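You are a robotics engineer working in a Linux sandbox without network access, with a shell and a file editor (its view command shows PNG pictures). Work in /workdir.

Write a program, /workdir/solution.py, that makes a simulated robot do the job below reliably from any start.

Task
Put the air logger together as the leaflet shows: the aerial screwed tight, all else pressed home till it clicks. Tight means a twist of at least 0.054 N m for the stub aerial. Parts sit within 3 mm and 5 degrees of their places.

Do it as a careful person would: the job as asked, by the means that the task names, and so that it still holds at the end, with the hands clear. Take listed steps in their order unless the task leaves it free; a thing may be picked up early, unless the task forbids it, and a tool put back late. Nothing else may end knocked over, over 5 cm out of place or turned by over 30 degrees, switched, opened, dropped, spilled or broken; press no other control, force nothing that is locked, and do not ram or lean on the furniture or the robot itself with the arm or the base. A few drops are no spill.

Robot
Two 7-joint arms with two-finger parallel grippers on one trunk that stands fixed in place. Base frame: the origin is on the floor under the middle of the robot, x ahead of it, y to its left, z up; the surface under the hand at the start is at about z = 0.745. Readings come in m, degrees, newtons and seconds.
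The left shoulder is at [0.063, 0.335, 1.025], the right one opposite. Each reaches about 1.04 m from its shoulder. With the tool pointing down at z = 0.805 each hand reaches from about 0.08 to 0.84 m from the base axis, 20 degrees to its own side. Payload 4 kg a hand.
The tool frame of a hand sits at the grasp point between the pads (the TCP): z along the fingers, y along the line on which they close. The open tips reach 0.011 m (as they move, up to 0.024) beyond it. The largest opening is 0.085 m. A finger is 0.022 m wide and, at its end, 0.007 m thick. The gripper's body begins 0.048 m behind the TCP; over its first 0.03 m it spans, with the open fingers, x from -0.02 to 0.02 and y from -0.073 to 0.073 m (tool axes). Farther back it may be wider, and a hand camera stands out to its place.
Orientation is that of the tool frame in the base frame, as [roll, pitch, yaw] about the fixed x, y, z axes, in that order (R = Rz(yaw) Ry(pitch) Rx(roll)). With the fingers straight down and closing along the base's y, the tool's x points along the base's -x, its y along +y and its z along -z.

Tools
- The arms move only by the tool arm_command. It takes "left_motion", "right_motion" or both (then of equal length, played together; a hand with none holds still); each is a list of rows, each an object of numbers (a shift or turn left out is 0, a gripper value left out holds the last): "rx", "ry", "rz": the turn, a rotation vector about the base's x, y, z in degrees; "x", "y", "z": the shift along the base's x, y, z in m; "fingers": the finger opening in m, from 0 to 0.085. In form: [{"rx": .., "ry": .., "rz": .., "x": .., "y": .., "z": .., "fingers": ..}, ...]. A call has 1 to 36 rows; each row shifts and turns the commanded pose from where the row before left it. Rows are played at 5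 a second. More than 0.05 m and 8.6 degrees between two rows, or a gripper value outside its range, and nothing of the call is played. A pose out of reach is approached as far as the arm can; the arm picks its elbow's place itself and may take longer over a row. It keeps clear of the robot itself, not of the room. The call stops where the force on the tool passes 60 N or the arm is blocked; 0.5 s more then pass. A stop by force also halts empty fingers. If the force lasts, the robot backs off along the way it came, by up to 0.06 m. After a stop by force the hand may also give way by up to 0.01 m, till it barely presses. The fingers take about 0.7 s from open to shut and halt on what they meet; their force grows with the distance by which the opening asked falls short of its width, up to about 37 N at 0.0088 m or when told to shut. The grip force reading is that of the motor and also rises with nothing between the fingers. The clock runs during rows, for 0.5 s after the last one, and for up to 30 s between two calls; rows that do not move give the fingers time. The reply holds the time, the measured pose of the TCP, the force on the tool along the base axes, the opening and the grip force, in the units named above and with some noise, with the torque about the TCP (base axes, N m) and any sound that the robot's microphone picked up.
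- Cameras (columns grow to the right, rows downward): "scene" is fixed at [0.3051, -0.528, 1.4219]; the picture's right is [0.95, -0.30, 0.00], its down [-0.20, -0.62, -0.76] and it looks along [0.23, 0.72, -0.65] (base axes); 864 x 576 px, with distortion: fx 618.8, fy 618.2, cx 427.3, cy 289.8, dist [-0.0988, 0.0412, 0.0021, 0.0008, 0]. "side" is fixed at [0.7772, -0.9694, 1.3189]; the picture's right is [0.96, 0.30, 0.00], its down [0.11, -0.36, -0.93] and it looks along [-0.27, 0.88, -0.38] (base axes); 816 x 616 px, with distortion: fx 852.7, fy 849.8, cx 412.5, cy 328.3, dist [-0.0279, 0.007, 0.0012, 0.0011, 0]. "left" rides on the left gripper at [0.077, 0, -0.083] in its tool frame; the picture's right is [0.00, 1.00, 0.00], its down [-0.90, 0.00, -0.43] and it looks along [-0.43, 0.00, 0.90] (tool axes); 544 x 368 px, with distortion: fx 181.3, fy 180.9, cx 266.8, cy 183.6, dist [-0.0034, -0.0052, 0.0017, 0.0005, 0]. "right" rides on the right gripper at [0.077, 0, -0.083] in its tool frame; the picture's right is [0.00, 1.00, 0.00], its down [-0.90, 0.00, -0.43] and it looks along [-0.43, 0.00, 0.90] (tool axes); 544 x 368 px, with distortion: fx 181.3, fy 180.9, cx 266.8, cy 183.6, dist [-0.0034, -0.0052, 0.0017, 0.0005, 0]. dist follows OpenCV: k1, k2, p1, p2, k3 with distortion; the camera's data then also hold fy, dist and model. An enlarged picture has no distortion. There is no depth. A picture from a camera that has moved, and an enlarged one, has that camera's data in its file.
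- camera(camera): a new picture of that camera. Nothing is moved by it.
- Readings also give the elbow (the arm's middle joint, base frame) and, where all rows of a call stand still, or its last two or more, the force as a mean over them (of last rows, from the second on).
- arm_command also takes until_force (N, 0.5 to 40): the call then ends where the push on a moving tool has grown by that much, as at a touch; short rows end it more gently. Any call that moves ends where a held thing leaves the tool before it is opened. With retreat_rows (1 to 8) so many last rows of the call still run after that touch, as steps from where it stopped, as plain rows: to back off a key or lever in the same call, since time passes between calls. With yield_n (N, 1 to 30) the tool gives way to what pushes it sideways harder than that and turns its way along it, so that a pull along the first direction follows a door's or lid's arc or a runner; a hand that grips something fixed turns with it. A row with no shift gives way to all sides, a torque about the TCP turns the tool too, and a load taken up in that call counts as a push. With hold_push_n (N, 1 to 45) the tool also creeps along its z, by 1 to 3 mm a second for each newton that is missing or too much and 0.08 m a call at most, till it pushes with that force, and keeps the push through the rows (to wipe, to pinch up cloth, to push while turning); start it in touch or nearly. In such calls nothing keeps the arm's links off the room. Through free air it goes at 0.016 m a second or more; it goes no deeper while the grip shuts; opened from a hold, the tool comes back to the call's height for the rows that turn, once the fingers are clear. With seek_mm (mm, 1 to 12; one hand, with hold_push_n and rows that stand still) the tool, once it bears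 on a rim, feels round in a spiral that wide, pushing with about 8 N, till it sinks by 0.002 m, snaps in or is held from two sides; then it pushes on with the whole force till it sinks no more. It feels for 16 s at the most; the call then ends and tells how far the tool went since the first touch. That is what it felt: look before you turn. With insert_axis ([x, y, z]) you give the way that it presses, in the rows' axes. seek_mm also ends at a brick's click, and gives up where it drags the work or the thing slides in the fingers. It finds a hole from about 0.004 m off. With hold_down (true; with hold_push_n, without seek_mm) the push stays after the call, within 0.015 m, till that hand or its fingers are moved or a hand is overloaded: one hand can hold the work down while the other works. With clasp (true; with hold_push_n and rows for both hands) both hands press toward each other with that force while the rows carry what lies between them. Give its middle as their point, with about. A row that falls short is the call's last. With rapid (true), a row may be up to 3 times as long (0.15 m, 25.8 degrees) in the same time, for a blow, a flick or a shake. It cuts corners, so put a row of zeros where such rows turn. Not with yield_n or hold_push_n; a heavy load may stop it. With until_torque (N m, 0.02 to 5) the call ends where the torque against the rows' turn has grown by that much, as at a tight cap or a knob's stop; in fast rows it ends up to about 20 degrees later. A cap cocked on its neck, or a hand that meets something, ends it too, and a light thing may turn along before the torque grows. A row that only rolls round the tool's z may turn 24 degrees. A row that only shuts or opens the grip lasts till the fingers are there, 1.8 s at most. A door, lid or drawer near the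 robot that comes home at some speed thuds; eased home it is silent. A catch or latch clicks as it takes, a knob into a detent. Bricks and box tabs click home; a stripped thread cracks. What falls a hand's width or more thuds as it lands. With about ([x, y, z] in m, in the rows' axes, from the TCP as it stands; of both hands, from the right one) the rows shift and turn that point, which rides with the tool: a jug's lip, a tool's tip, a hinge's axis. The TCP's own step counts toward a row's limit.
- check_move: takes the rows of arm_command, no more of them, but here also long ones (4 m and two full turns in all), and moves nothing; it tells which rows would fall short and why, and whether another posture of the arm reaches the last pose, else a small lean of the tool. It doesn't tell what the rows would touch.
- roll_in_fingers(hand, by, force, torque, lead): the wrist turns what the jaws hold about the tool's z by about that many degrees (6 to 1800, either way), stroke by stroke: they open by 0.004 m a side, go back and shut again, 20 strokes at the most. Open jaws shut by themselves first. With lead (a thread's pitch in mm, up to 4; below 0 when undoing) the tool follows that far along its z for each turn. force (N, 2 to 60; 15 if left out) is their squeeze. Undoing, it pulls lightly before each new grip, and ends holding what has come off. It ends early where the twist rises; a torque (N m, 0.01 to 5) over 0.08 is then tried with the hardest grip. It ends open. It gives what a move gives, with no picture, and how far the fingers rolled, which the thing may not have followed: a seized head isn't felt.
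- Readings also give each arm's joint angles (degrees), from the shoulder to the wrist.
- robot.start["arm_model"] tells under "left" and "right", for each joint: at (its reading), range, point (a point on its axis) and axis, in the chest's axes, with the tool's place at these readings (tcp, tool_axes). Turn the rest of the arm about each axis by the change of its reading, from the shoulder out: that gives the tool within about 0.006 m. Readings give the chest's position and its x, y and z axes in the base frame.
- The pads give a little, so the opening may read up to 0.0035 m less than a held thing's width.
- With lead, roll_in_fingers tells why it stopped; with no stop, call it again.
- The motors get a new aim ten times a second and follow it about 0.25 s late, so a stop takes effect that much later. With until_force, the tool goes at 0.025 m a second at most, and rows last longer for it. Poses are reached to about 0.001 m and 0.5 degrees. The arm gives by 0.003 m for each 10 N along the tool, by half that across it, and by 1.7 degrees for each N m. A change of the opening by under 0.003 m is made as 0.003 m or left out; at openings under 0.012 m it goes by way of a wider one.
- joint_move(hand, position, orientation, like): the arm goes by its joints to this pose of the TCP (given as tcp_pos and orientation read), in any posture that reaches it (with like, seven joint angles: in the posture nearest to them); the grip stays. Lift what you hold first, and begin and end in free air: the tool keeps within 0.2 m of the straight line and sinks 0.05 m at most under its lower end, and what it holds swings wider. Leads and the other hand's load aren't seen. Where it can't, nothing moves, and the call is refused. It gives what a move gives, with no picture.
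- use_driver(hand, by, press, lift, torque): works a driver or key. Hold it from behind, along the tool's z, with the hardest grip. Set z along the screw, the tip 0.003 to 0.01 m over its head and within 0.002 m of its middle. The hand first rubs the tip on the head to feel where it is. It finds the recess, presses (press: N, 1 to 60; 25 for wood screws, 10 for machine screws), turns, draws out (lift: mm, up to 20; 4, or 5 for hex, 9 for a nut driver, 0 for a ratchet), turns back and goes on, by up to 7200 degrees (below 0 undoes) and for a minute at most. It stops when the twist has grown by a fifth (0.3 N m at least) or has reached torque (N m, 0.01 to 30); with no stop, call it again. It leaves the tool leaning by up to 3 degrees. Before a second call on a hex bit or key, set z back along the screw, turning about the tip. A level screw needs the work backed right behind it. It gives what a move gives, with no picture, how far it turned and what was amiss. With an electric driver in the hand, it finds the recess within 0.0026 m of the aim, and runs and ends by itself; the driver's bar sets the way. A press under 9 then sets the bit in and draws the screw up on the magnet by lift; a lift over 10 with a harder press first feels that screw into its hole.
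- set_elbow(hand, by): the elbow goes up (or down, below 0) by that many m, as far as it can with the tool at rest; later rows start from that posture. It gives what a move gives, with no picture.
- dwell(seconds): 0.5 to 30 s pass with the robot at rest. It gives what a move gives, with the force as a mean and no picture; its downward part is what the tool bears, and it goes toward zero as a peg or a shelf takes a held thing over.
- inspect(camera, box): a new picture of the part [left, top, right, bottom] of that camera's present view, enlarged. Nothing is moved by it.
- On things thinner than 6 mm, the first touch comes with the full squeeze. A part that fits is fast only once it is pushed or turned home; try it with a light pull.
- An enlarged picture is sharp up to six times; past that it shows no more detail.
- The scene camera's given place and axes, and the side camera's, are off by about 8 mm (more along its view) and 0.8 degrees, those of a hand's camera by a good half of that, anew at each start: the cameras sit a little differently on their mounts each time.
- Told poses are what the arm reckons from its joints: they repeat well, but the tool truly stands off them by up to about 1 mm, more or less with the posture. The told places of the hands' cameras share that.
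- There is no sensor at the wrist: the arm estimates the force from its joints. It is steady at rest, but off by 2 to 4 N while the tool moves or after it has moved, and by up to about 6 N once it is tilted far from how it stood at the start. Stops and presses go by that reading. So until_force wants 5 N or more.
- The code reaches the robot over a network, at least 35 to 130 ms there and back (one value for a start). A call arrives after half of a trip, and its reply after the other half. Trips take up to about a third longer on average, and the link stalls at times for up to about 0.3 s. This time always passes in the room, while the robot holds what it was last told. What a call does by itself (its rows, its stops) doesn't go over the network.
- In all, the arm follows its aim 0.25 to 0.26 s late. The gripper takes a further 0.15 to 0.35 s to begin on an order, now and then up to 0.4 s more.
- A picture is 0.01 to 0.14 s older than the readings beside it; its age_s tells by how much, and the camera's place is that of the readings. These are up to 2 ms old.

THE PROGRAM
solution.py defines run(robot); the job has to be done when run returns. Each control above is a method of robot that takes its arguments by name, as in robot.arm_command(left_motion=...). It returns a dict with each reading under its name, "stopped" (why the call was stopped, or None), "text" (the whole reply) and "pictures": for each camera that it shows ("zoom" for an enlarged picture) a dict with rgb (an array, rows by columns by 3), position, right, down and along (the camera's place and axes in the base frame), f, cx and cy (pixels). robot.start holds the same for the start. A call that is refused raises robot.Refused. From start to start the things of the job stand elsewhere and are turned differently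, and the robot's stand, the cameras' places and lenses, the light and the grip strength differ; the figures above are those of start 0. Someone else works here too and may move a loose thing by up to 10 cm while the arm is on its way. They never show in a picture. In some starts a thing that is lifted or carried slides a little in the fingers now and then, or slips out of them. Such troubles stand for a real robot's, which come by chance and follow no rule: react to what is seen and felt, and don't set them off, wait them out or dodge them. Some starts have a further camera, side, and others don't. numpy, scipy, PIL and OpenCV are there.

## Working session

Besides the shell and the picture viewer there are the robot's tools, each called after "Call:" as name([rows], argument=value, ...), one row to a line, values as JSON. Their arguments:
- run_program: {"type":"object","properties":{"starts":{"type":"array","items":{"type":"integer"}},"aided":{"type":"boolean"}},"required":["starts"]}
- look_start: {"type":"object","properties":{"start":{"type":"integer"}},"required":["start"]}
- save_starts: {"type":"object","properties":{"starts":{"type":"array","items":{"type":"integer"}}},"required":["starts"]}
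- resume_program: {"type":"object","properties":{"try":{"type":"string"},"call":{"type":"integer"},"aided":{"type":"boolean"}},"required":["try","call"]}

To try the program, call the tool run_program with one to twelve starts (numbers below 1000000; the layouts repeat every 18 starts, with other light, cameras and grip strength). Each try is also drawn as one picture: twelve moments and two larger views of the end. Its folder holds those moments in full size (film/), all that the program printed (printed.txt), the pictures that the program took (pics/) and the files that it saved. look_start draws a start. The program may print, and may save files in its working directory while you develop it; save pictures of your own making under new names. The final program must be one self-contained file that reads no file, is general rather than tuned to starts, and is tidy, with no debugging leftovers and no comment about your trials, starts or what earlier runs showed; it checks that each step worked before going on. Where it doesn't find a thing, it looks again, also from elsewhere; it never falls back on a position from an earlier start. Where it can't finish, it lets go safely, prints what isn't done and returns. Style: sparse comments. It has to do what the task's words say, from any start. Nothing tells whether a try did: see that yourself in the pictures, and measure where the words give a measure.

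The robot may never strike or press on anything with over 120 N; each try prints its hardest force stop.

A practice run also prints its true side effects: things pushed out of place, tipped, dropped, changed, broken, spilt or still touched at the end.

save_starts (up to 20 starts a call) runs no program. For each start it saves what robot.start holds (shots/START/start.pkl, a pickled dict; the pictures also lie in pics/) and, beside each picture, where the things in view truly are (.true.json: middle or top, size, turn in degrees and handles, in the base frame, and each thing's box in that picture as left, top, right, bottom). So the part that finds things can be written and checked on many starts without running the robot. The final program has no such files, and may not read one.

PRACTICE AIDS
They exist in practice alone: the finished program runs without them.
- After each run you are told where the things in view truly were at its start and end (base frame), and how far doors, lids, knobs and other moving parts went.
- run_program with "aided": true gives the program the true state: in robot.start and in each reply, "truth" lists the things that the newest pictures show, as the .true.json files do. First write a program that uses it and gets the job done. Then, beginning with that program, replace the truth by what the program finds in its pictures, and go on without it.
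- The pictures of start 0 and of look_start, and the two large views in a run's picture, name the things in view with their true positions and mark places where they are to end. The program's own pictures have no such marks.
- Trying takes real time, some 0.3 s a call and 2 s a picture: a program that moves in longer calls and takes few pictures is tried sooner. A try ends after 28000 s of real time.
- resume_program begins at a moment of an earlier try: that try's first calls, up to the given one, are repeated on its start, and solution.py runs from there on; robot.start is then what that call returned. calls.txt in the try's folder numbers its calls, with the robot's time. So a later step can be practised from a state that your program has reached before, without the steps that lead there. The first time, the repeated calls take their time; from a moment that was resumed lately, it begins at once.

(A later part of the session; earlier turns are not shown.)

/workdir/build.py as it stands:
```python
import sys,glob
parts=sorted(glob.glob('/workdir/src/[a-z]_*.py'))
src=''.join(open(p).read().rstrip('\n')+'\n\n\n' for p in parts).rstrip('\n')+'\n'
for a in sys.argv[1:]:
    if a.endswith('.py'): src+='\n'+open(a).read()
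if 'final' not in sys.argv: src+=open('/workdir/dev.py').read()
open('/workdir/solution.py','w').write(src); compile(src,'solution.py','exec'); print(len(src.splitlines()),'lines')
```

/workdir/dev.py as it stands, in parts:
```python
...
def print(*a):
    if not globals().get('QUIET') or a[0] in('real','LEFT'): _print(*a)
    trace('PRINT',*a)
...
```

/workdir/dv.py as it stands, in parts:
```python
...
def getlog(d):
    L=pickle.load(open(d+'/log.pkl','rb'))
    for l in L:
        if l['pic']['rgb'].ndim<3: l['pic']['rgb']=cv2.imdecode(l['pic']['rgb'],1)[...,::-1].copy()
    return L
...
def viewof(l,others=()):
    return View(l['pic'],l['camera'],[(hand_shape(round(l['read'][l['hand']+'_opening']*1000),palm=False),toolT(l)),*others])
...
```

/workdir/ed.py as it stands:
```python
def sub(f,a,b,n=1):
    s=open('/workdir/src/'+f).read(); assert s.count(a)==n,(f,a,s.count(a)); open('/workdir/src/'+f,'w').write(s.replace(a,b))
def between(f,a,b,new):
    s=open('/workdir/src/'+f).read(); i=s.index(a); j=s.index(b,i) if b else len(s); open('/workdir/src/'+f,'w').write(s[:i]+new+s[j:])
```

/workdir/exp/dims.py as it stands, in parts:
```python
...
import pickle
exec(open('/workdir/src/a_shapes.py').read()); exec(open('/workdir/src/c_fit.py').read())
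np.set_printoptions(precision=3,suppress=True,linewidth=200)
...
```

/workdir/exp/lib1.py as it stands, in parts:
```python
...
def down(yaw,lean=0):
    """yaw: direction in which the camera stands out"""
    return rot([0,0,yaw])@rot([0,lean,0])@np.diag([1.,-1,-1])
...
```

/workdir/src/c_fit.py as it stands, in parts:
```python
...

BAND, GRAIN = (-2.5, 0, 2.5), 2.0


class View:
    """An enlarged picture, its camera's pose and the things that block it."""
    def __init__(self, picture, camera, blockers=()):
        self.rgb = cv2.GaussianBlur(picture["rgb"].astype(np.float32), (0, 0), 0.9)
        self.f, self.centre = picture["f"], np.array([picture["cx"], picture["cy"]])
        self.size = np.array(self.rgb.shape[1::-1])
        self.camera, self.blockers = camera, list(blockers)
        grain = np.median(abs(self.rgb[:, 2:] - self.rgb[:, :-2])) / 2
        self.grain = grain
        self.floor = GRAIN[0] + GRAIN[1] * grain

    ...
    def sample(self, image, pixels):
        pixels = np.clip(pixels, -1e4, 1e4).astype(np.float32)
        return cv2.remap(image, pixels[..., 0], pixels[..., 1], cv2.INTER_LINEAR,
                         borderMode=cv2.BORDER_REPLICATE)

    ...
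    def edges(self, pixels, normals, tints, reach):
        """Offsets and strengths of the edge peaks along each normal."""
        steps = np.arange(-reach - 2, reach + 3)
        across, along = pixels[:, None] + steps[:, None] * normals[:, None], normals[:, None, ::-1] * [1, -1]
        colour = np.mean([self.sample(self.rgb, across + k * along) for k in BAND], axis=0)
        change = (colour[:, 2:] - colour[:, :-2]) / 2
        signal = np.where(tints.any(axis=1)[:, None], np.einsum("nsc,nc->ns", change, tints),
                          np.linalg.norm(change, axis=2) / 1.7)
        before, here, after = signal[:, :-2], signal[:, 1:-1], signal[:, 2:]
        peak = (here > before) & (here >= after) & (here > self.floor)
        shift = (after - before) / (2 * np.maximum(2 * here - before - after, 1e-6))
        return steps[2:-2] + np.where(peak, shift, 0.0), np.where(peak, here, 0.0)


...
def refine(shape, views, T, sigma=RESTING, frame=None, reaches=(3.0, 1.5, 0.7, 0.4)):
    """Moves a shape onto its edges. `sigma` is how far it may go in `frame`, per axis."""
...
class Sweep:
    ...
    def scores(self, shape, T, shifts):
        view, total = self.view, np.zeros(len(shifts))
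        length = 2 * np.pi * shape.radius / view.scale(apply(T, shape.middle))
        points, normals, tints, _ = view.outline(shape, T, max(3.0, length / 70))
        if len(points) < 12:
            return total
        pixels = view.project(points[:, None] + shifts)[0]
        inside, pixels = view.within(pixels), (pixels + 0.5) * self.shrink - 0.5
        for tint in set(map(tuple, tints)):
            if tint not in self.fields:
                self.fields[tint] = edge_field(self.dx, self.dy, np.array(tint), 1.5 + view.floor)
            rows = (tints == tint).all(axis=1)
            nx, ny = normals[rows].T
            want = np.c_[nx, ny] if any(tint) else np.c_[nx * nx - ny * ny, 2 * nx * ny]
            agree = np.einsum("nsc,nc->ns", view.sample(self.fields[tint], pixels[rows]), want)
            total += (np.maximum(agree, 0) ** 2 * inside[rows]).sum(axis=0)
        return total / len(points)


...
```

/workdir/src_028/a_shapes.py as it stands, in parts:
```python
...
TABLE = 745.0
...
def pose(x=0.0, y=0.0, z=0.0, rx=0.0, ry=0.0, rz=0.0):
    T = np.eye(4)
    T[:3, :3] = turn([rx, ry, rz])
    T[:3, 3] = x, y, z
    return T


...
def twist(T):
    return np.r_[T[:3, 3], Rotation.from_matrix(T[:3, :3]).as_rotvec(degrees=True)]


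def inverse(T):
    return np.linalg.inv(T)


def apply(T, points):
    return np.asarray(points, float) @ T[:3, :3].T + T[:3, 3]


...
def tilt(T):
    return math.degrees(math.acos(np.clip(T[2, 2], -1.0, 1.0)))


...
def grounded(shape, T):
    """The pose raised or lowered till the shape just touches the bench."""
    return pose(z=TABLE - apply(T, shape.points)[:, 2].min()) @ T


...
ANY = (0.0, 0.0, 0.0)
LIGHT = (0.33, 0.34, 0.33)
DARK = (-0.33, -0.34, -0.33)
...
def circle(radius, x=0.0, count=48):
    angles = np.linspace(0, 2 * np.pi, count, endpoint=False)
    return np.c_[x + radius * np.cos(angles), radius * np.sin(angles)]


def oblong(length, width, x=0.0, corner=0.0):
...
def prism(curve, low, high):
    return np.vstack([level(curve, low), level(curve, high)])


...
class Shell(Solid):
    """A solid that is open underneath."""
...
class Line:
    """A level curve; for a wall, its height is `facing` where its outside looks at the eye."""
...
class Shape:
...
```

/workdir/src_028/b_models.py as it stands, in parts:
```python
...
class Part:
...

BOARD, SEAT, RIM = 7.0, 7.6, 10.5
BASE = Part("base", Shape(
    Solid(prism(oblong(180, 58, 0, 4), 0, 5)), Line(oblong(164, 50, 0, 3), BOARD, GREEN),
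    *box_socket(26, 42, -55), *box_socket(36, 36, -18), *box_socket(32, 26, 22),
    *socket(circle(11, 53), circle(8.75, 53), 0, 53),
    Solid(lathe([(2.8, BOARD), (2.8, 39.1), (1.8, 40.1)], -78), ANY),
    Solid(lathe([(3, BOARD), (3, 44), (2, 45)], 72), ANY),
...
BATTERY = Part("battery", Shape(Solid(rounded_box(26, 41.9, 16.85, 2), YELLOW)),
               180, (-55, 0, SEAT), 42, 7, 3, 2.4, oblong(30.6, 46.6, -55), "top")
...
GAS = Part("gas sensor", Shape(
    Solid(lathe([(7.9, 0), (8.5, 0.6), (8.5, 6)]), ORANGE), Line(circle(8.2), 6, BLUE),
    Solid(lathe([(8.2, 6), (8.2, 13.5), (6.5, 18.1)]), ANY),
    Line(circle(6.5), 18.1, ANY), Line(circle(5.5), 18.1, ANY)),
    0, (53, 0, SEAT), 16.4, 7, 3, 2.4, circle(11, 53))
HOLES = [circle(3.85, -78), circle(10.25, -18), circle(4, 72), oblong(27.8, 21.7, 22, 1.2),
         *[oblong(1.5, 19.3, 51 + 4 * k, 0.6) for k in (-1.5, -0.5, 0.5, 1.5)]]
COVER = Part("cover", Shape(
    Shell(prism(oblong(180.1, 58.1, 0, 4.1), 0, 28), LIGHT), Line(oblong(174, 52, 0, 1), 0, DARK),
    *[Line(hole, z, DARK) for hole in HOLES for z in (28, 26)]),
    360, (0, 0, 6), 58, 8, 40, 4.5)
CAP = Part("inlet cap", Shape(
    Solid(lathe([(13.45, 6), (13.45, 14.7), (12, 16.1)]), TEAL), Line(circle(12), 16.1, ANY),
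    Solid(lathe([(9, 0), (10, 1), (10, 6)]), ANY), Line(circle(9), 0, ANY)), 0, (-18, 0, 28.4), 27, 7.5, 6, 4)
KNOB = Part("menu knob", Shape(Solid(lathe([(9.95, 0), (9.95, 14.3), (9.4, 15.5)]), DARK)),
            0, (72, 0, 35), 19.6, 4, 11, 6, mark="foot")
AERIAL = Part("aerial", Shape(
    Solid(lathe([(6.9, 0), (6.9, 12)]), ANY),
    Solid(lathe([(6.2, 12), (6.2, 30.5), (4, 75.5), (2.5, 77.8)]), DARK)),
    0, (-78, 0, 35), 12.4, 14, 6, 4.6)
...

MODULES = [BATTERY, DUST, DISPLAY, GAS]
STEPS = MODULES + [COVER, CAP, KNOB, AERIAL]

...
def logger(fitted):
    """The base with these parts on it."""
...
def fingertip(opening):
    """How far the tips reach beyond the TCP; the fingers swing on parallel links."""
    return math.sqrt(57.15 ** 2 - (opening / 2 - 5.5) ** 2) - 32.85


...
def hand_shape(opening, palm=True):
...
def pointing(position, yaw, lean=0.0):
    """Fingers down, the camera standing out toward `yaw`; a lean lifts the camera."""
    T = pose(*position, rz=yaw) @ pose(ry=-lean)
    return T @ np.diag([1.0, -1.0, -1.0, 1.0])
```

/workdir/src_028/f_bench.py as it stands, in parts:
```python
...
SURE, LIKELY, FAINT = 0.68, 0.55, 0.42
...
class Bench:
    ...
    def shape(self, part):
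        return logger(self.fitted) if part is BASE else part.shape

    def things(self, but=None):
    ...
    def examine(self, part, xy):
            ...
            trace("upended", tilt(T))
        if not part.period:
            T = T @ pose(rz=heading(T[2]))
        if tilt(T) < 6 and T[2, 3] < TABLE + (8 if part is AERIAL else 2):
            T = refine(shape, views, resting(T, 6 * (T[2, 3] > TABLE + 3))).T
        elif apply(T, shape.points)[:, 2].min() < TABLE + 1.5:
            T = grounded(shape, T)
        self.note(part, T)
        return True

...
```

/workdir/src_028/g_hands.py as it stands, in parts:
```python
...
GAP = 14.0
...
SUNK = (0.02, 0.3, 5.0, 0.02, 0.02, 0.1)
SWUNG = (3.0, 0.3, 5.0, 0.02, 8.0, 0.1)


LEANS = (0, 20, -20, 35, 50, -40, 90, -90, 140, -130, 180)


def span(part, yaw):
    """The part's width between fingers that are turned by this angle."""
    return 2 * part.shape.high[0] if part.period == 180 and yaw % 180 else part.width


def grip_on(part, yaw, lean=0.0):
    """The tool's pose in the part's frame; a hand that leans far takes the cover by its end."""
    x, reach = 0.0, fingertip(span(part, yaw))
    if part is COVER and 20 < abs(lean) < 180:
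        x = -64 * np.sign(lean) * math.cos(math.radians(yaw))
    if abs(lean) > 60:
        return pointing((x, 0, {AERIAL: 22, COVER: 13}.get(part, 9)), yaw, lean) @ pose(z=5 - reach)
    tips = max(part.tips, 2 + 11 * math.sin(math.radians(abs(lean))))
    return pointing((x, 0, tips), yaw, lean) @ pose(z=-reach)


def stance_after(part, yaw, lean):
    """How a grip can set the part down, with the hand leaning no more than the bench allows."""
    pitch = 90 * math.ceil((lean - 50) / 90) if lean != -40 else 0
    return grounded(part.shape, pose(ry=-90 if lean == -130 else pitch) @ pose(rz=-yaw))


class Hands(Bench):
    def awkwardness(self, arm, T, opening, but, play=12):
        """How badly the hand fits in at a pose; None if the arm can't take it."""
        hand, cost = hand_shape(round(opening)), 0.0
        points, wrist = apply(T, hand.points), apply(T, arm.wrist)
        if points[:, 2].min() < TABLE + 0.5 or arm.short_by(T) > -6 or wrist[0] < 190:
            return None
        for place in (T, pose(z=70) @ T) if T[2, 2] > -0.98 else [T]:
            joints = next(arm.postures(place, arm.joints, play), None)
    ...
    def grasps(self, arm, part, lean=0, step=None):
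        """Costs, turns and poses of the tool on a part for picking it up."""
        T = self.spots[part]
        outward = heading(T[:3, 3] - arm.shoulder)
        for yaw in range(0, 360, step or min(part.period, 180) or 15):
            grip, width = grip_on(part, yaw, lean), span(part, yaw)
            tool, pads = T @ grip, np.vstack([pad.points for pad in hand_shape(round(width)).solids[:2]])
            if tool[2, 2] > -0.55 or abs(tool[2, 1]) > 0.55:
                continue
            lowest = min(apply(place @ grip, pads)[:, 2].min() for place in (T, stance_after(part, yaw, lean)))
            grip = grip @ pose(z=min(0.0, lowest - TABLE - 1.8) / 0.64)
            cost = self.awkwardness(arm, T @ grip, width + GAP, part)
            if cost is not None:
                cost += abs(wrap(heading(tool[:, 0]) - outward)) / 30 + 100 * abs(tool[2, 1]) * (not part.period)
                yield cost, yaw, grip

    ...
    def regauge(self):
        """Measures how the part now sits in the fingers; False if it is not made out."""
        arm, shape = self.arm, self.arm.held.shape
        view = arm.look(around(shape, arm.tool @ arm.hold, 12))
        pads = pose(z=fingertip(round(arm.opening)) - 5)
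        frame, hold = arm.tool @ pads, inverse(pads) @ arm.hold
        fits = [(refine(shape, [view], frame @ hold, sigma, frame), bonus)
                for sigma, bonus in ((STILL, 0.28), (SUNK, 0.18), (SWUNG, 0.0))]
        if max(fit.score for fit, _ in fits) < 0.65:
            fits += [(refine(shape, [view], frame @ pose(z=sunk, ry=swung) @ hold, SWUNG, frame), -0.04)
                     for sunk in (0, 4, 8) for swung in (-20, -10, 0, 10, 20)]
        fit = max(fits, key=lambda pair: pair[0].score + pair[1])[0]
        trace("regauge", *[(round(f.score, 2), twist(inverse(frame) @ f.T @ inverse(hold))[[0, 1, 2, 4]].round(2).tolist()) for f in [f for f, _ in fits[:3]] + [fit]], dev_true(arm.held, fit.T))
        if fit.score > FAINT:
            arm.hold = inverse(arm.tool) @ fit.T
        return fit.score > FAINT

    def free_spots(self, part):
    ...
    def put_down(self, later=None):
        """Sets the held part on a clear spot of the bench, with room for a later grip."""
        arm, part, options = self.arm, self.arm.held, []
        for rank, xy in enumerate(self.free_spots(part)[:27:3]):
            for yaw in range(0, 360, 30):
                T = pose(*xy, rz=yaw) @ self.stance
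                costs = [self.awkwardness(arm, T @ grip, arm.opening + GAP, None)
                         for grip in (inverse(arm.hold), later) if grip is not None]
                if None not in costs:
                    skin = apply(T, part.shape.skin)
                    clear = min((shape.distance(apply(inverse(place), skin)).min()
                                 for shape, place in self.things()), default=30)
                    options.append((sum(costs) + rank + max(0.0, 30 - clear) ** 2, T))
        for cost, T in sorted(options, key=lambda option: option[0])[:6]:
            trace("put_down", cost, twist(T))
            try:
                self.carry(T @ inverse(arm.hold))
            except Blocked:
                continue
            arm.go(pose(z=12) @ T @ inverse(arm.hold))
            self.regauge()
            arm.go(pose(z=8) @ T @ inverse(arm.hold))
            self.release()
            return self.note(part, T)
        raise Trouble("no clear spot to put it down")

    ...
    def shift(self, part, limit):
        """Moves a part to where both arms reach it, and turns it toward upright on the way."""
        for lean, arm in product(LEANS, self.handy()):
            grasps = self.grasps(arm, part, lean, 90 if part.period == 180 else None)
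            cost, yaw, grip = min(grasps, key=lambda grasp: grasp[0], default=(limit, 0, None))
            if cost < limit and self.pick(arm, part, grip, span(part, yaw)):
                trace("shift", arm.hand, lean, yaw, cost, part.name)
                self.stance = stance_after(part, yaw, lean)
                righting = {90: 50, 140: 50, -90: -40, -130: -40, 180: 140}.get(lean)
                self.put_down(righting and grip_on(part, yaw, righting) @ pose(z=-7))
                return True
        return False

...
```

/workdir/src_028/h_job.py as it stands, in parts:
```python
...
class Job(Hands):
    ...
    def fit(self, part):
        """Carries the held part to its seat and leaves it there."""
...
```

```bash
cd /workdir; python - <<'E'
from ed import *
sub('c_fit.py',"        self.grain = grain\n        self.floor = 0.6 + GRAIN * grain".replace("0.6 + GRAIN * grain","GRAIN[0] + GRAIN[1] * grain"),"        self.floor = 0.4 + 1.6 * grain")
sub('c_fit.py',"BAND, GRAIN = (-2.5, 0, 2.5), 2.0\n\n\n","")
sub('c_fit.py',"""        across, along = pixels[:, None] + steps[:, None] * normals[:, None], normals[:, None, ::-1] * [1, -1]
        colour = np.mean([self.sample(self.rgb, across + k * along) for k in BAND], axis=0)
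""","""        across = pixels[:, None] + steps[:, None] * normals[:, None]
        along = normals[:, None, ::-1] * [2.5, -2.5]
        colour = np.mean([self.sample(self.rgb, across + k * along) for k in (-1, 0, 1)], axis=0)
""")
sub('c_fit.py',"1.5 + view.floor","2.2 + view.floor")
between('b_models.py','HOLES = [','CAP = ','''COVER = Part("cover", cover_shape(LIGHT, DARK), 360, (0, 0, 6), 58, 8, 40, 4.5)
''')
sub('b_models.py','BOARD, SEAT, RIM = ','''def cover_shape(wall, hole):
    slots = [oblong(1.5, 19.3, 51 + 4 * k, 0.6) for k in (-1.5, -0.5, 0.5, 1.5)]
    holes = [circle(3.85, -78), circle(10.25, -18), circle(4, 72), oblong(27.8, 21.7, 22, 1.2)]
    return Shape(Shell(prism(oblong(180.1, 58.1, 0, 4.1), 0, 28), wall),
                 Line(oblong(174, 52, 0, 1), 0, hole),
                 *[Line(curve, z, hole) for curve in holes + slots for z in (28, 26)])


BOARD, SEAT, RIM = ''')
sub('b_models.py',"\nMODULES = [","SHADED_COVER = cover_shape(ANY, ANY)\n\nMODULES = [")
sub('f_bench.py',"""        return logger(self.fitted) if part is BASE else part.shape
""","""        if part is COVER and 45 < tilt(self.spots.get(part, pose())) < 135:
            return SHADED_COVER
        return logger(self.fitted) if part is BASE else part.shape
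""")
between('g_hands.py','SWUNG = ','def stance_after','''SWUNG = (3.0, 0.3, 5.0, 0.02, 8.0, 0.1)
BITE = 5.0
LEANS = (0, 20, -20, 35, 50, -40, 90, -90, 140, -130, 180)
NEXT_LEAN = {180: 140, 140: 50, 90: 50, -90: -40, -130: -40}


def span(part, yaw):
    """The part's width between fingers that are turned by this angle."""
    return 2 * part.shape.high[0] if part.period == 180 and yaw % 180 else part.width


def grip_on(part, yaw, lean=0.0):
    """The tool's pose in the part's frame; a hand that leans far takes the cover by its end."""
    x, reach = 0.0, fingertip(span(part, yaw))
    if part is COVER and 20 < abs(lean) < 180:
        x = -64 * np.sign(lean) * math.cos(math.radians(yaw))
    if abs(lean) > 35:
        waist = {AERIAL: 22, COVER: 13}.get(part, 9)
        return pointing((x, 0, waist), yaw, lean) @ pose(z=BITE - reach)
    tips = max(part.tips, 2 + 11 * math.sin(math.radians(abs(lean))))
    return pointing((x, 0, tips), yaw, lean) @ pose(z=-reach)


''')
sub('g_hands.py','class Hands(Bench):','''def clear_grip(part, yaw, lean, T):
    """The grip, slid till the pads clear the bench both at this pose and on setting down."""
    pads = np.vstack([pad.points for pad in hand_shape(round(span(part, yaw))).solids[:2]])
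    grip, places, options = grip_on(part, yaw, lean), (T, stance_after(part, yaw, lean)), []
    for slide in sorted(range(-8, 9), key=abs):
        lowest = min(apply(place @ grip, pads + [slide, 0, 0])[:, 2].min() for place in places)
        back = max(0.0, TABLE + 1.8 - lowest) / 0.64
        options.append((min(BITE - back, 11 - abs(slide)), grip @ pose(x=slide, z=-back)))
    return max(options, key=lambda option: option[0])[1]


class Hands(Bench):''')
between('g_hands.py','            grip, width = grip_on(part, yaw, lean), span','            if cost is not None:','''            tool = T @ grip_on(part, yaw, lean)
            if tool[2, 2] > -0.55 or abs(tool[2, 1]) > 0.55:
                continue
            grip = clear_grip(part, yaw, lean, T)
            cost = self.awkwardness(arm, T @ grip, span(part, yaw) + GAP, part)
''')
between('g_hands.py','                righting = {','                return True','''                later = NEXT_LEAN.get(lean)
                self.put_down(later and clear_grip(part, yaw, later, self.stance))
''')
sub('g_hands.py',"""        if fit.score > FAINT:
            arm.hold = inverse(arm.tool) @ fit.T
        return fit.score > FAINT
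""","""        if fit.score > FAINT:
            arm.hold = inverse(arm.tool) @ fit.T
        return any(fit.score > FAINT for fit, _ in fits)
""")
E
cat > exp/t24.py <<'E'
import sys; sys.path.insert(0,'/workdir/exp')
from off import *
for part,zs in ((CAP,(6,14.7)),(KNOB,(0,14.3)),(GAS,(.6,13.5)),(AERIAL,(0,30)),(COVER,(0,28)),(BATTERY,(2,15))):
    for st,leans in ((0,(0,20,35,50,-40)),(90,(50,90,140)),(180,(140,180))):
        T=grounded(part.shape,pose(ry=st))
        for lean in leans:
            if part is AERIAL and st==180: continue
            g=clear_grip(part,0,lean,T); tip=fingertip(part.width)
            x0=grip_on(part,0,lean)@[0,0,tip,1]
            ax=apply(inverse(g),np.c_[np.full(100,np.round(x0[0]/64)*64),np.zeros(100),np.linspace(*zs,100)])
            ins=(abs(ax[:,0])<11)&(ax[:,2]<tip)&(ax[:,2]>tip-38)
            print(part.name,st,lean,'tooldown %.2f'%(T@g)[2,2],twist(inverse(grip_on(part,0,lean))@g)[[0,2]],'contact %.1f'%(ins.mean()*(zs[1]-zs[0])))
L=getlog('/workdir/runs/028_start7'); l=[l for l in L if l['n']==355][0]
print(refine(SHADED_COVER,[viewof(l)],l['fits'][0]['T0']).score)
E
python exp/t24.py
```

```text
inlet cap 0 0 tooldown -1.00 [0. 0.] contact 7.1
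inlet cap 0 20 tooldown -0.94 [ 0. -0.] contact 7.1
inlet cap 0 35 tooldown -0.82 [-0.  0.] contact 6.4
inlet cap 0 50 tooldown -0.64 [6. 0.] contact 8.7
inlet cap 0 -40 tooldown -0.77 [-6.  0.] contact 8.7
inlet cap 90 50 tooldown -0.77 [ 4.   -2.85] contact 8.7
inlet cap 90 90 tooldown -1.00 [0. 0.] contact 8.7
inlet cap 90 140 tooldown -0.64 [-0.  0.] contact 8.7
inlet cap 180 140 tooldown -0.77 [-4.   -4.77] contact 3.3
inlet cap 180 180 tooldown -1.00 [0. 0.] contact 8.0
menu knob 0 0 tooldown -1.00 [0. 0.] contact 10.3
menu knob 0 20 tooldown -0.94 [-0.  0.] contact 8.6
menu knob 0 35 tooldown -0.82 [-0.  0.] contact 6.0
menu knob 0 50 tooldown -0.64 [6. 0.] contact 11.7
menu knob 0 -40 tooldown -0.77 [-6.  0.] contact 11.7
menu knob 90 50 tooldown -0.77 [ 1.   -5.73] contact 4.1
menu knob 90 90 tooldown -1.00 [0. 0.] contact 14.3
menu knob 90 140 tooldown -0.64 [5. 0.] contact 14.3
menu knob 180 140 tooldown -0.77 [-2.   -7.83] contact 5.3
menu knob 180 180 tooldown -1.00 [ 0.   -0.44] contact 13.4
gas sensor 0 0 tooldown -1.00 [0. 0.] contact 6.5
gas sensor 0 20 tooldown -0.94 [0. 0.] contact 6.5
gas sensor 0 35 tooldown -0.82 [-0.  0.] contact 5.2
gas sensor 0 50 tooldown -0.64 [6. 0.] contact 11.0
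gas sensor 0 -40 tooldown -0.77 [-6.  0.] contact 11.0
gas sensor 90 50 tooldown -0.77 [-0.   -6.95] contact 1.5
gas sensor 90 90 tooldown -1.00 [0. 0.] contact 12.9
gas sensor 90 140 tooldown -0.64 [ 6.   -0.55] contact 12.3
gas sensor 180 140 tooldown -0.77 [ 1.   -6.64] contact 6.3
gas sensor 180 180 tooldown -1.00 [0. 0.] contact 12.9
aerial 0 0 tooldown -1.00 [0. 0.] contact 15.9
aerial 0 20 tooldown -0.94 [0. 0.] contact 15.9
aerial 0 35 tooldown -0.82 [0. 0.] contact 15.9
aerial 0 50 tooldown -0.64 [0. 0.] contact 15.9
aerial 0 -40 tooldown -0.77 [0. 0.] contact 14.4
aerial 90 50 tooldown -0.77 [-8.   -1.03] contact 9.9
aerial 90 90 tooldown -1.00 [0. 0.] contact 18.9
aerial 90 140 tooldown -0.64 [ 7.   -1.84] contact 10.2
cover 0 0 tooldown -1.00 [0. 0.] contact 19.9
cover 0 20 tooldown -0.94 [ 0. -0.] contact 19.9
cover 0 35 tooldown -0.82 [0. 0.] contact 19.0
cover 0 50 tooldown -0.64 [1. 0.] contact 22.7
cover 0 -40 tooldown -0.77 [-0. -0.] contact 21.6
cover 90 50 tooldown -0.77 [1. 0.] contact 22.7
cover 90 90 tooldown -1.00 [0. 0.] contact 21.6
cover 90 140 tooldown -0.64 [-0.  0.] contact 19.6
cover 180 140 tooldown -0.77 [-0.  0.] contact 19.6
cover 180 180 tooldown -1.00 [0. 0.] contact 17.9
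battery 0 0 tooldown -1.00 [0. 0.] contact 7.9
battery 0 20 tooldown -0.94 [0. 0.] contact 7.9
battery 0 35 tooldown -0.82 [-0.  0.] contact 6.6
battery 0 50 tooldown -0.64 [ 6. -0.] contact 12.5
battery 0 -40 tooldown -0.77 [-6.  0.] contact 12.5
battery 90 50 tooldown -0.77 [ 3.   -3.35] contact 8.6
battery 90 90 tooldown -1.00 [0. 0.] contact 13.0
battery 90 140 tooldown -0.64 [1. 0.] contact 13.0
battery 180 140 tooldown -0.77 [-3.   -4.57] contact 7.5
battery 180 180 tooldown -1.00 [0. 0.] contact 12.0
0.9558823529411765
```

```bash
cd /workdir; python - <<'E'
from ed import *
sub('g_hands.py',"""    grip, places, options = grip_on(part, yaw, lean), (T, stance_after(part, yaw, lean)), []
""","""    grip, options = grip_on(part, yaw, lean), []
    places = T, DROP @ stance_after(part, yaw, lean)
""")
sub('g_hands.py',"BITE = 5.0\n","BITE = 5.0\nDROP = pose(z=3)\n")
sub('g_hands.py',"self.awkwardness(arm, T @ grip, arm.opening + GAP, None)","self.awkwardness(arm, DROP @ T @ grip, arm.opening + GAP, None)")
E
python exp/t24.py | grep -E ' (90 50|180 140)'; grep -A3 -m3 'screw/stroke' runs/028_start14/trace.txt | cut -c1-170 | head -8; for s in 14 15 1 3; do tail -n 14 runs/028_start$s/trace.txt | grep -E 'stroke|screw' | sed -E 's/.*\] [0-9]+s ([a-z_/]+) .*(F=\[[^]]*\]) (Tq=\[[^]]*\]).*/\1 \2 \3/'; echo; done
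```

```text
inlet cap 90 50 tooldown -0.77 [ 2.   -0.84] contact 8.7
inlet cap 180 140 tooldown -0.77 [-6.   -2.73] contact 5.9
menu knob 90 50 tooldown -0.77 [-1.   -3.43] contact 7.7
menu knob 180 140 tooldown -0.77 [-4.   -5.65] contact 8.2
gas sensor 90 50 tooldown -0.77 [-2.   -4.65] contact 5.0
gas sensor 180 140 tooldown -0.77 [-1.   -4.63] contact 8.9
aerial 90 50 tooldown -0.77 [-8.   -1.03] contact 9.9
cover 90 50 tooldown -0.77 [-0.  0.] contact 21.8
cover 180 140 tooldown -0.77 [-0.  0.] contact 19.6
battery 90 50 tooldown -0.77 [ 1.   -1.05] contact 12.1
battery 180 140 tooldown -0.77 [-5.   -2.56] contact 10.1
  [632] 1342s screw/stroke l [476.4 247.5 822.3] [-179.9, 0.1, 35.8] o=12.0 F=[-1.5, -1.3, 12.7] Tq=[0.24, 0.35, 0.05]    
  [633] 1347s screw/stroke l [476.3 247.2 821.9] [-179.9, 0.0, -108.2] o=12.0 F=[-1.7, -1.7, 9.7] Tq=[0.02, -0.15, 0.2]    
  [634] 1348s screw/stroke l [475.9 247.6 822. ] [-179.9, -0.1, -108.2] o=12.0 F=[0.6, -2.4, -0.8] Tq=[0.14, -0.21, 0.22]    
  [635] 1350s stroke/fingers l [476.  247.5 821.9] [179.7, 0.2, -108.2] o=21.1 F=[-0.2, -1.4, -0.6] Tq=[0.32, -0.26, 0.24]    
  [636] 1352s screw/wind_back l [475.7 247.4 822.7] [-179.8, 0.2, 36.0] o=21.1 F=[0.0, -1.5, -0.1] Tq=[0.1, -0.16, 0.01]    
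  [637] 1353s screw/wind_back l [476.5 247.1 822. ] [-179.8, 0.1, 35.8] o=21.1 F=[-0.3, -2.1, 0.0] Tq=[0.48, -0.31, -0.02]    
screw/wind_back F=[1.4, -1.1, -1.2] Tq=[0.19, 0.18, -0.24]
stroke/fingers F=[1.4, -1.2, -1.3] Tq=[0.26, 0.19, -0.24]
screw/stroke F=[-1.2, -1.3, 9.9] Tq=[0.31, 0.32, -0.24]
screw/stroke F=[-3.0, -0.1, 9.9] Tq=[0.04, -0.14, 0.29]
screw/stroke F=[0.9, 0.0, -1.6] Tq=[0.02, -0.17, 0.21]
stroke/fingers F=[0.3, -0.4, -1.3] Tq=[0.08, -0.22, 0.18]
fasten/screw F=[-0.8, -2.3, -1.1] Tq=[0.34, -0.02, -0.01]

screw/wind_back F=[0.3, 1.5, 0.2] Tq=[-0.3, 0.03, 0.06]
stroke/fingers F=[1.9, 3.9, -0.5] Tq=[-0.24, 0.23, -0.02]
screw/stroke F=[-1.2, 3.0, 11.5] Tq=[-0.23, 0.32, -0.08]
screw/stroke F=[-3.0, 0.8, 10.9] Tq=[-0.07, 0.06, 0.09]
screw/stroke F=[-0.2, 0.7, -0.4] Tq=[-0.14, -0.03, 0.04]
stroke/fingers F=[0.0, -0.2, -0.5] Tq=[-0.1, 0.01, 0.0]
fasten/screw F=[-0.8, -0.6, 1.3] Tq=[0.01, -0.11, -0.06]

screw/wind_back F=[-1.9, -0.5, 0.8] Tq=[0.12, -0.48, -0.12]
stroke/fingers F=[-1.9, -0.4, 0.9] Tq=[0.11, -0.48, -0.12]
screw/stroke F=[-4.4, 1.2, 12.4] Tq=[0.2, -0.39, -0.11]
screw/stroke F=[-4.6, 0.8, 11.9] Tq=[0.21, -0.3, -0.01]
screw/stroke F=[-2.1, -0.4, 0.5] Tq=[0.13, -0.41, -0.02]
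stroke/fingers F=[-1.8, -0.2, 0.4] Tq=[0.13, -0.39, -0.06]
fasten/screw F=[-0.3, 0.0, 0.9] Tq=[0.06, -0.21, -0.19]

screw/wind_back F=[0.9, 0.9, -2.4] Tq=[-0.16, 0.29, -0.07]
stroke/fingers F=[0.3, 1.2, -1.1] Tq=[0.2, 0.31, -0.09]
screw/stroke F=[-2.2, 1.7, 11.8] Tq=[0.12, 0.35, -0.1]
screw/stroke F=[0.0, 2.7, 9.2] Tq=[-0.12, 0.36, -0.03]
screw/stroke F=[1.9, 0.6, -1.4] Tq=[-0.11, 0.32, -0.07]
stroke/fingers F=[1.4, 0.8, -1.9] Tq=[-0.06, 0.32, -0.16]
fasten/screw F=[2.3, 0.2, -1.7] Tq=[-0.2, 0.38, 0.0]
```

```bash
cd /workdir; grep -il crack runs/*/trace.txt; grep -ho "'heard': '[^']*'" runs/02[4-8]*/trace.txt | sort | uniq -c | sort -rn | head; python build.py exp/chaos.py
```

```text
    212 'heard': 'snap'
      3 'heard': 'thud'
1866 lines
```

Call:
run_program(starts=[0,5,7,4,6,8,9,10], aided=true)

```text
start 0: the program ran to its end; ended at 1331 s after 631 calls; force stops 0; side effects: none; picture: runs/029_start0/film.png
truly, at the start (base frame, m): logger base middle [0.548, 0.219, 0.768], turned -149.0 degrees; battery pack middle [0.348, 0.227, 0.753], turned -1.0 degrees; dust sensor middle [0.485, 0.378, 0.753], turned -11.0 degrees; display module middle [0.374, 0.337, 0.757], turned -75.0 degrees; gas sensor middle [0.687, 0.233, 0.754], turned -111.0 degrees; logger cover middle [0.473, 0.002, 0.759], turned -68.0 degrees; inlet cap middle [0.524, -0.174, 0.753], turned -155.0 degrees; menu knob middle [0.349, -0.064, 0.753], turned -173.0 degrees; stub aerial middle [0.677, 0.012, 0.79], turned 80.0 degrees; air logger leaflet middle [0.844, 0.129, 0.878], turned -84.0 degrees; aerial holder middle [0.677, 0.012, 0.752], turned -100.0 degrees
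truly, at the end (base frame, m): logger base middle [0.541, 0.229, 0.768], turned -158.0 degrees; battery pack middle [0.592, 0.249, 0.761], turned 22.0 degrees; dust sensor middle [0.558, 0.236, 0.761], turned -158.0 degrees; display module middle [0.521, 0.221, 0.764], turned 22.0 degrees; gas sensor middle [0.492, 0.209, 0.762], turned 95.0 degrees; logger cover middle [0.541, 0.229, 0.765], turned -158.0 degrees; inlet cap middle [0.558, 0.236, 0.782], turned -142.0 degrees; menu knob middle [0.474, 0.202, 0.788], turned -88.0 degrees; stub aerial middle [0.614, 0.258, 0.819], turned 11.0 degrees; air logger leaflet middle [0.844, 0.129, 0.878], turned -84.0 degrees; aerial holder middle [0.677, 0.012, 0.752], turned -100.0 degrees; steel thumb nut middle [0.545, -0.408, 0.849], turned -90.0 degrees; fan guard middle [0.545, -0.45, 0.839], turned -90.0 degrees; steel thumb nut middle [0.545, -0.492, 0.849], turned -90.0 degrees; dust filter middle [0.545, -0.45, 0.831], turned -90.0 degrees; fan shroud middle [0.545, -0.45, 0.822], turned -90.0 degrees
LEFT []
real 2014 cpu 360 pictures 195

start 5: the program ran to its end; ended at 3743 s after 1162 calls; force stops 0; side effects: none; picture: runs/029_start5/film.png
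truly, at the start (base frame, m): logger base middle [0.443, 0.163, 0.768], turned 93.0 degrees; battery pack middle [0.635, 0.242, 0.753], turned -50.0 degrees; dust sensor middle [0.544, 0.396, 0.753], turned 87.0 degrees; display module middle [0.434, 0.338, 0.757], turned -35.0 degrees; gas sensor middle [0.343, 0.314, 0.754], turned 14.0 degrees; logger cover middle [0.391, -0.131, 0.759], turned -73.0 degrees; inlet cap middle [0.625, 0.101, 0.753], turned -166.0 degrees; menu knob middle [0.358, 0.039, 0.753], turned 157.0 degrees; stub aerial middle [0.627, -0.062, 0.79], turned 77.0 degrees; aerial holder middle [0.627, -0.062, 0.752], turned -103.0 degrees
truly, at the end (base frame, m): logger base middle [0.367, 0.189, 0.768], turned 86.0 degrees; battery pack middle [0.364, 0.134, 0.761], turned 87.0 degrees; dust sensor middle [0.366, 0.171, 0.761], turned -4.0 degrees; display module middle [0.369, 0.211, 0.764], turned -94.0 degrees; gas sensor middle [0.371, 0.242, 0.762], turned 112.0 degrees; logger cover middle [0.367, 0.189, 0.765], turned 86.0 degrees; inlet cap middle [0.366, 0.171, 0.782], turned -30.0 degrees; menu knob middle [0.372, 0.261, 0.788], turned 78.0 degrees; stub aerial middle [0.362, 0.111, 0.819], turned -37.0 degrees; steel thumb nut middle [0.495, -0.458, 0.849], turned -90.0 degrees; fan guard middle [0.495, -0.5, 0.839], turned -90.0 degrees; dust filter middle [0.495, -0.5, 0.831], turned -90.0 degrees; steel thumb nut middle [0.495, -0.542, 0.849], turned -90.0 degrees; fan shroud middle [0.495, -0.5, 0.822], turned -90.0 degrees; new fan middle [0.495, -0.5, 0.807], turned -90.0 degrees; file server middle [0.495, -0.5, 0.797], turned -90.0 degrees
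LEFT []
real 5162 cpu 1147 pictures 442

start 7: the program ran to its end; ended at 1286 s after 538 calls; force stops 0; side effects: none; picture: runs/029_start7/film.png
truly, at the start (base frame, m): logger base middle [0.631, 0.363, 0.768], turned -26.0 degrees; battery pack middle [0.464, 0.212, 0.753], turned -90.0 degrees; dust sensor middle [0.462, 0.321, 0.753], turned 21.0 degrees; display module middle [0.561, 0.202, 0.757], turned 155.0 degrees; gas sensor middle [0.577, 0.102, 0.754], turned -82.0 degrees; logger cover middle [0.724, 0.168, 0.759], turned 99.0 degrees; inlet cap middle [0.514, 0.078, 0.753], turned 7.0 degrees; menu knob middle [0.709, -0.022, 0.753], turned 24.0 degrees; stub aerial middle [0.586, -0.112, 0.79], turned 67.0 degrees; steel thumb nut middle [0.595, -0.542, 0.849], turned -90.0 degrees; fan guard middle [0.595, -0.5, 0.839], turned -90.0 degrees; steel thumb nut middle [0.595, -0.458, 0.849], turned -90.0 degrees; dust filter middle [0.595, -0.5, 0.831], turned -90.0 degrees; fan shroud middle [0.595, -0.5, 0.822], turned -90.0 degrees; new fan middle [0.595, -0.5, 0.807], turned -90.0 degrees; file server middle [0.595, -0.5, 0.797], turned -90.0 degrees
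truly, at the end (base frame, m): logger base middle [0.63, 0.364, 0.768], turned -26.0 degrees; battery pack middle [0.58, 0.388, 0.761], turned -26.0 degrees; dust sensor middle [0.614, 0.372, 0.761], turned -26.0 degrees; display module middle [0.65, 0.355, 0.764], turned 154.0 degrees; gas sensor middle [0.677, 0.341, 0.762], turned 73.0 degrees; logger cover middle [0.63, 0.364, 0.765], turned -26.0 degrees; inlet cap middle [0.537, 0.066, 0.758], turned -152.0 degrees; menu knob middle [0.709, -0.022, 0.753], turned 24.0 degrees; stub aerial middle [0.586, -0.112, 0.79], turned 67.0 degrees; aerial holder middle [0.586, -0.112, 0.752], turned -113.0 degrees; air logger leaflet middle [0.884, 0.098, 0.878], turned -89.0 degrees
LEFT ['inlet cap', 'menu knob', 'aerial']
real 1938 cpu 432 pictures 199

start 4: the program ran to its end; ended at 2128 s after 779 calls; force stops 0; side effects: none; picture: runs/029_start4/film.png
truly, at the start (base frame, m): logger base middle [0.613, -0.099, 0.768], turned -86.0 degrees; battery pack middle [0.394, 0.379, 0.753], turned 48.0 degrees; dust sensor middle [0.379, 0.168, 0.753], turned -98.0 degrees; display module middle [0.451, 0.031, 0.757], turned -163.0 degrees; gas sensor middle [0.5, 0.106, 0.754], turned -26.0 degrees; logger cover middle [0.532, 0.223, 0.759], turned -173.0 degrees; inlet cap middle [0.544, 0.019, 0.753], turned -171.0 degrees; menu knob middle [0.346, 0.092, 0.753], turned -109.0 degrees; stub aerial middle [0.495, -0.093, 0.79], turned 78.0 degrees; steel thumb nut middle [0.495, -0.458, 0.849], turned -90.0 degrees; fan guard middle [0.495, -0.5, 0.839], turned -90.0 degrees; dust filter middle [0.495, -0.5, 0.831], turned -90.0 degrees; fan shroud middle [0.495, -0.5, 0.822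], turned -90.0 degrees; aerial holder middle [0.495, -0.093, 0.752], turned -102.0 degrees; steel thumb nut middle [0.495, -0.542, 0.849], turned -90.0 degrees; file server middle [0.495, -0.5, 0.797], turned -90.0 degrees
truly, at the end (base frame, m): logger base middle [0.613, -0.1, 0.768], turned -86.0 degrees; battery pack middle [0.61, -0.045, 0.761], turned 94.0 degrees; dust sensor middle [0.612, -0.082, 0.761], turned -176.0 degrees; display module middle [0.615, -0.122, 0.764], turned -86.0 degrees; gas sensor middle [0.617, -0.153, 0.762], turned 34.0 degrees; logger cover middle [0.613, -0.1, 0.765], turned -86.0 degrees; inlet cap middle [0.612, -0.082, 0.782], turned 59.0 degrees; menu knob middle [0.618, -0.172, 0.788], turned 46.0 degrees; stub aerial middle [0.571, -0.015, 0.751], turned 153.0 degrees; air logger leaflet middle [0.792, 0.095, 0.878], turned -83.0 degrees; aerial holder middle [0.495, -0.094, 0.752], turned -103.0 degrees
LEFT ['aerial']
real 2939 cpu 557 pictures 300

start 6: the program ran to its end; ended at 1785 s after 569 calls; force stops 0; side effects: none; picture: runs/029_start6/film.png
truly, at the start (base frame, m): logger base middle [0.569, 0.143, 0.768], turned -91.0 degrees; battery pack middle [0.598, 0.335, 0.753], turned -161.0 degrees; dust sensor middle [0.503, 0.277, 0.753], turned 68.0 degrees; display module middle [0.457, 0.159, 0.757], turned 64.0 degrees; gas sensor middle [0.473, 0.082, 0.754], turned -50.0 degrees; logger cover middle [0.444, -0.13, 0.759], turned -127.0 degrees; inlet cap middle [0.604, -0.15, 0.753], turned -99.0 degrees; menu knob middle [0.665, 0.126, 0.753], turned 31.0 degrees; stub aerial middle [0.637, -0.04, 0.79], turned 57.0 degrees; aerial holder middle [0.637, -0.04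, 0.752], turned -123.0 degrees; steel thumb nut middle [0.595, -0.458, 0.849], turned -90.0 degrees
truly, at the end (base frame, m): logger base middle [0.569, 0.143, 0.768], turned -91.0 degrees; battery pack middle [0.598, 0.335, 0.753], turned -161.0 degrees; dust sensor middle [0.503, 0.277, 0.753], turned 68.0 degrees; display module middle [0.457, 0.159, 0.757], turned 64.0 degrees; gas sensor middle [0.473, 0.082, 0.754], turned -50.0 degrees; logger cover middle [0.444, -0.13, 0.759], turned -127.0 degrees; inlet cap middle [0.604, -0.15, 0.753], turned -99.0 degrees; menu knob middle [0.665, 0.126, 0.753], turned 31.0 degrees; stub aerial middle [0.637, -0.04, 0.79], turned 57.0 degrees; aerial holder middle [0.637, -0.04, 0.752], turned -123.0 degrees; air logger leaflet middle [0.87, 0.148, 0.878], turned -102.0 degrees
LEFT ['battery', 'dust sensor', 'display', 'gas sensor', 'cover', 'inlet cap', 'menu knob', 'aerial']
real 2280 cpu 437 pictures 312

start 8: the program ran to its end; ended at 855 s after 367 calls; force stops 0; side effects: none; picture: runs/029_start8/film.png
truly, at the start (base frame, m): logger base middle [0.492, 0.198, 0.768], turned 162.0 degrees; battery pack middle [0.448, 0.377, 0.753], turned -142.0 degrees; dust sensor middle [0.478, 0.107, 0.753], turned -99.0 degrees; display module middle [0.669, 0.205, 0.757], turned 127.0 degrees; gas sensor middle [0.505, 0.288, 0.754], turned 131.0 degrees; logger cover middle [0.4, 0.0, 0.759], turned -96.0 degrees; inlet cap middle [0.54, 0.364, 0.753], turned -79.0 degrees; menu knob middle [0.673, 0.128, 0.753], turned -171.0 degrees; stub aerial middle [0.579, 0.012, 0.79], turned 101.0 degrees; aerial holder middle [0.579, 0.012, 0.752], turned -79.0 degrees
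truly, at the end (base frame, m): logger base middle [0.49, 0.199, 0.768], turned 162.0 degrees; battery pack middle [0.543, 0.182, 0.761], turned 162.0 degrees; dust sensor middle [0.507, 0.194, 0.761], turned 72.0 degrees; display module middle [0.469, 0.206, 0.764], turned 162.0 degrees; gas sensor middle [0.44, 0.216, 0.762], turned 146.0 degrees; logger cover middle [0.49, 0.199, 0.765], turned 162.0 degrees; inlet cap middle [0.562, 0.269, 0.753], turned 177.0 degrees; menu knob middle [0.673, 0.128, 0.753], turned -171.0 degrees; stub aerial middle [0.579, 0.012, 0.79], turned 101.0 degrees; aerial holder middle [0.579, 0.012, 0.752], turned -79.0 degrees; steel thumb nut middle [0.545, -0.408, 0.849], turned -90.0 degrees; fan guard middle [0.545, -0.45, 0.839], turned -90.0 degrees; steel thumb nut middle [0.545, -0.492, 0.849], turned -90.0 degrees; dust filter middle [0.545, -0.45, 0.831], turned -90.0 degrees; air logger leaflet middle [0.837, 0.044, 0.878], turned -80.0 degrees; fan shroud middle [0.545, -0.45, 0.822], turned -90.0 degrees
LEFT ['inlet cap', 'menu knob', 'aerial']
real 1356 cpu 275 pictures 126

start 9: the program ran to its end; ended at 2750 s after 914 calls; force stops 0; side effects: none; picture: runs/029_start9/film.png
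truly, at the start (base frame, m): logger base middle [0.47, 0.114, 0.768], turned -86.0 degrees; battery pack middle [0.451, 0.278, 0.753], turned 96.0 degrees; dust sensor middle [0.34, 0.192, 0.753], turned 43.0 degrees; display module middle [0.293, -0.018, 0.757], turned -81.0 degrees; gas sensor middle [0.503, 0.398, 0.754], turned 138.0 degrees; logger cover middle [0.376, 0.017, 0.759], turned 82.0 degrees; inlet cap middle [0.35, 0.28, 0.753], turned -81.0 degrees; menu knob middle [0.396, 0.151, 0.753], turned 98.0 degrees; stub aerial middle [0.494, -0.064, 0.79], turned 103.0 degrees; aerial holder middle [0.494, -0.064, 0.752], turned -77.0 degrees; air logger leaflet middle [0.729, 0.023, 0.878], turned -88.0 degrees
truly, at the end (base frame, m): logger base middle [0.47, 0.114, 0.768], turned -85.0 degrees; battery pack middle [0.466, 0.169, 0.761], turned 95.0 degrees; dust sensor middle [0.469, 0.132, 0.761], turned 5.0 degrees; display module middle [0.472, 0.092, 0.764], turned 95.0 degrees; gas sensor middle [0.475, 0.061, 0.762], turned -43.0 degrees; logger cover middle [0.47, 0.114, 0.765], turned -85.0 degrees; inlet cap middle [0.469, 0.132, 0.782], turned -170.0 degrees; menu knob middle [0.476, 0.042, 0.788], turned -152.0 degrees; stub aerial middle [0.511, 0.195, 0.772], turned -18.0 degrees; aerial holder middle [0.494, -0.064, 0.752], turned -77.0 degrees; air logger leaflet middle [0.729, 0.023, 0.878], turned -88.0 degrees; steel thumb nut middle [0.495, -0.458, 0.849], turned -90.0 degrees; fan guard middle [0.495, -0.5, 0.839], turned -90.0 degrees; dust filter middle [0.495, -0.5, 0.831], turned -90.0 degrees; steel thumb nut middle [0.495, -0.542, 0.849], turned -90.0 degrees; fan shroud middle [0.495, -0.5, 0.822], turned -90.0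 degrees
LEFT ['aerial']
real 3681 cpu 696 pictures 381

start 10: the program ran to its end; ended at 495 s after 263 calls; force stops 0; side effects: none; picture: runs/029_start10/film.png
truly, at the start (base frame, m): logger base middle [0.532, 0.219, 0.768], turned 88.0 degrees; battery pack middle [0.419, 0.296, 0.753], turned -80.0 degrees; dust sensor middle [0.571, 0.376, 0.753], turned 40.0 degrees; display module middle [0.638, 0.299, 0.757], turned -121.0 degrees; gas sensor middle [0.359, 0.269, 0.754], turned 52.0 degrees; logger cover middle [0.353, 0.067, 0.759], turned -96.0 degrees; inlet cap middle [0.465, 0.106, 0.753], turned 64.0 degrees; menu knob middle [0.503, 0.031, 0.753], turned 160.0 degrees; stub aerial middle [0.593, -0.001, 0.79], turned 106.0 degrees; aerial holder middle [0.593, -0.001, 0.752], turned -74.0 degrees
truly, at the end (base frame, m): logger base middle [0.532, 0.218, 0.768], turned 88.0 degrees; battery pack middle [0.53, 0.164, 0.761], turned 88.0 degrees; dust sensor middle [0.616, 0.448, 0.753], turned 46.0 degrees; display module middle [0.638, 0.299, 0.757], turned -121.0 degrees; gas sensor middle [0.359, 0.269, 0.754], turned 52.0 degrees; logger cover middle [0.353, 0.067, 0.759], turned -96.0 degrees; inlet cap middle [0.465, 0.106, 0.753], turned 64.0 degrees; menu knob middle [0.503, 0.031, 0.753], turned 160.0 degrees; stub aerial middle [0.593, -0.001, 0.79], turned 106.0 degrees; steel thumb nut middle [0.495, -0.458, 0.849], turned -90.0 degrees; fan guard middle [0.495, -0.5, 0.839], turned -90.0 degrees; dust filter middle [0.495, -0.5, 0.831], turned -90.0 degrees; fan shroud middle [0.495, -0.5, 0.822], turned -90.0 degrees; file server middle [0.495, -0.5, 0.797], turned -90.0 degrees; clogged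 fan middle [0.385, -0.67, 0.755], turned -90.0 degrees
LEFT ['dust sensor', 'display', 'gas sensor', 'cover', 'inlet cap', 'menu knob', 'aerial']
real 673 cpu 80 pictures 117
```

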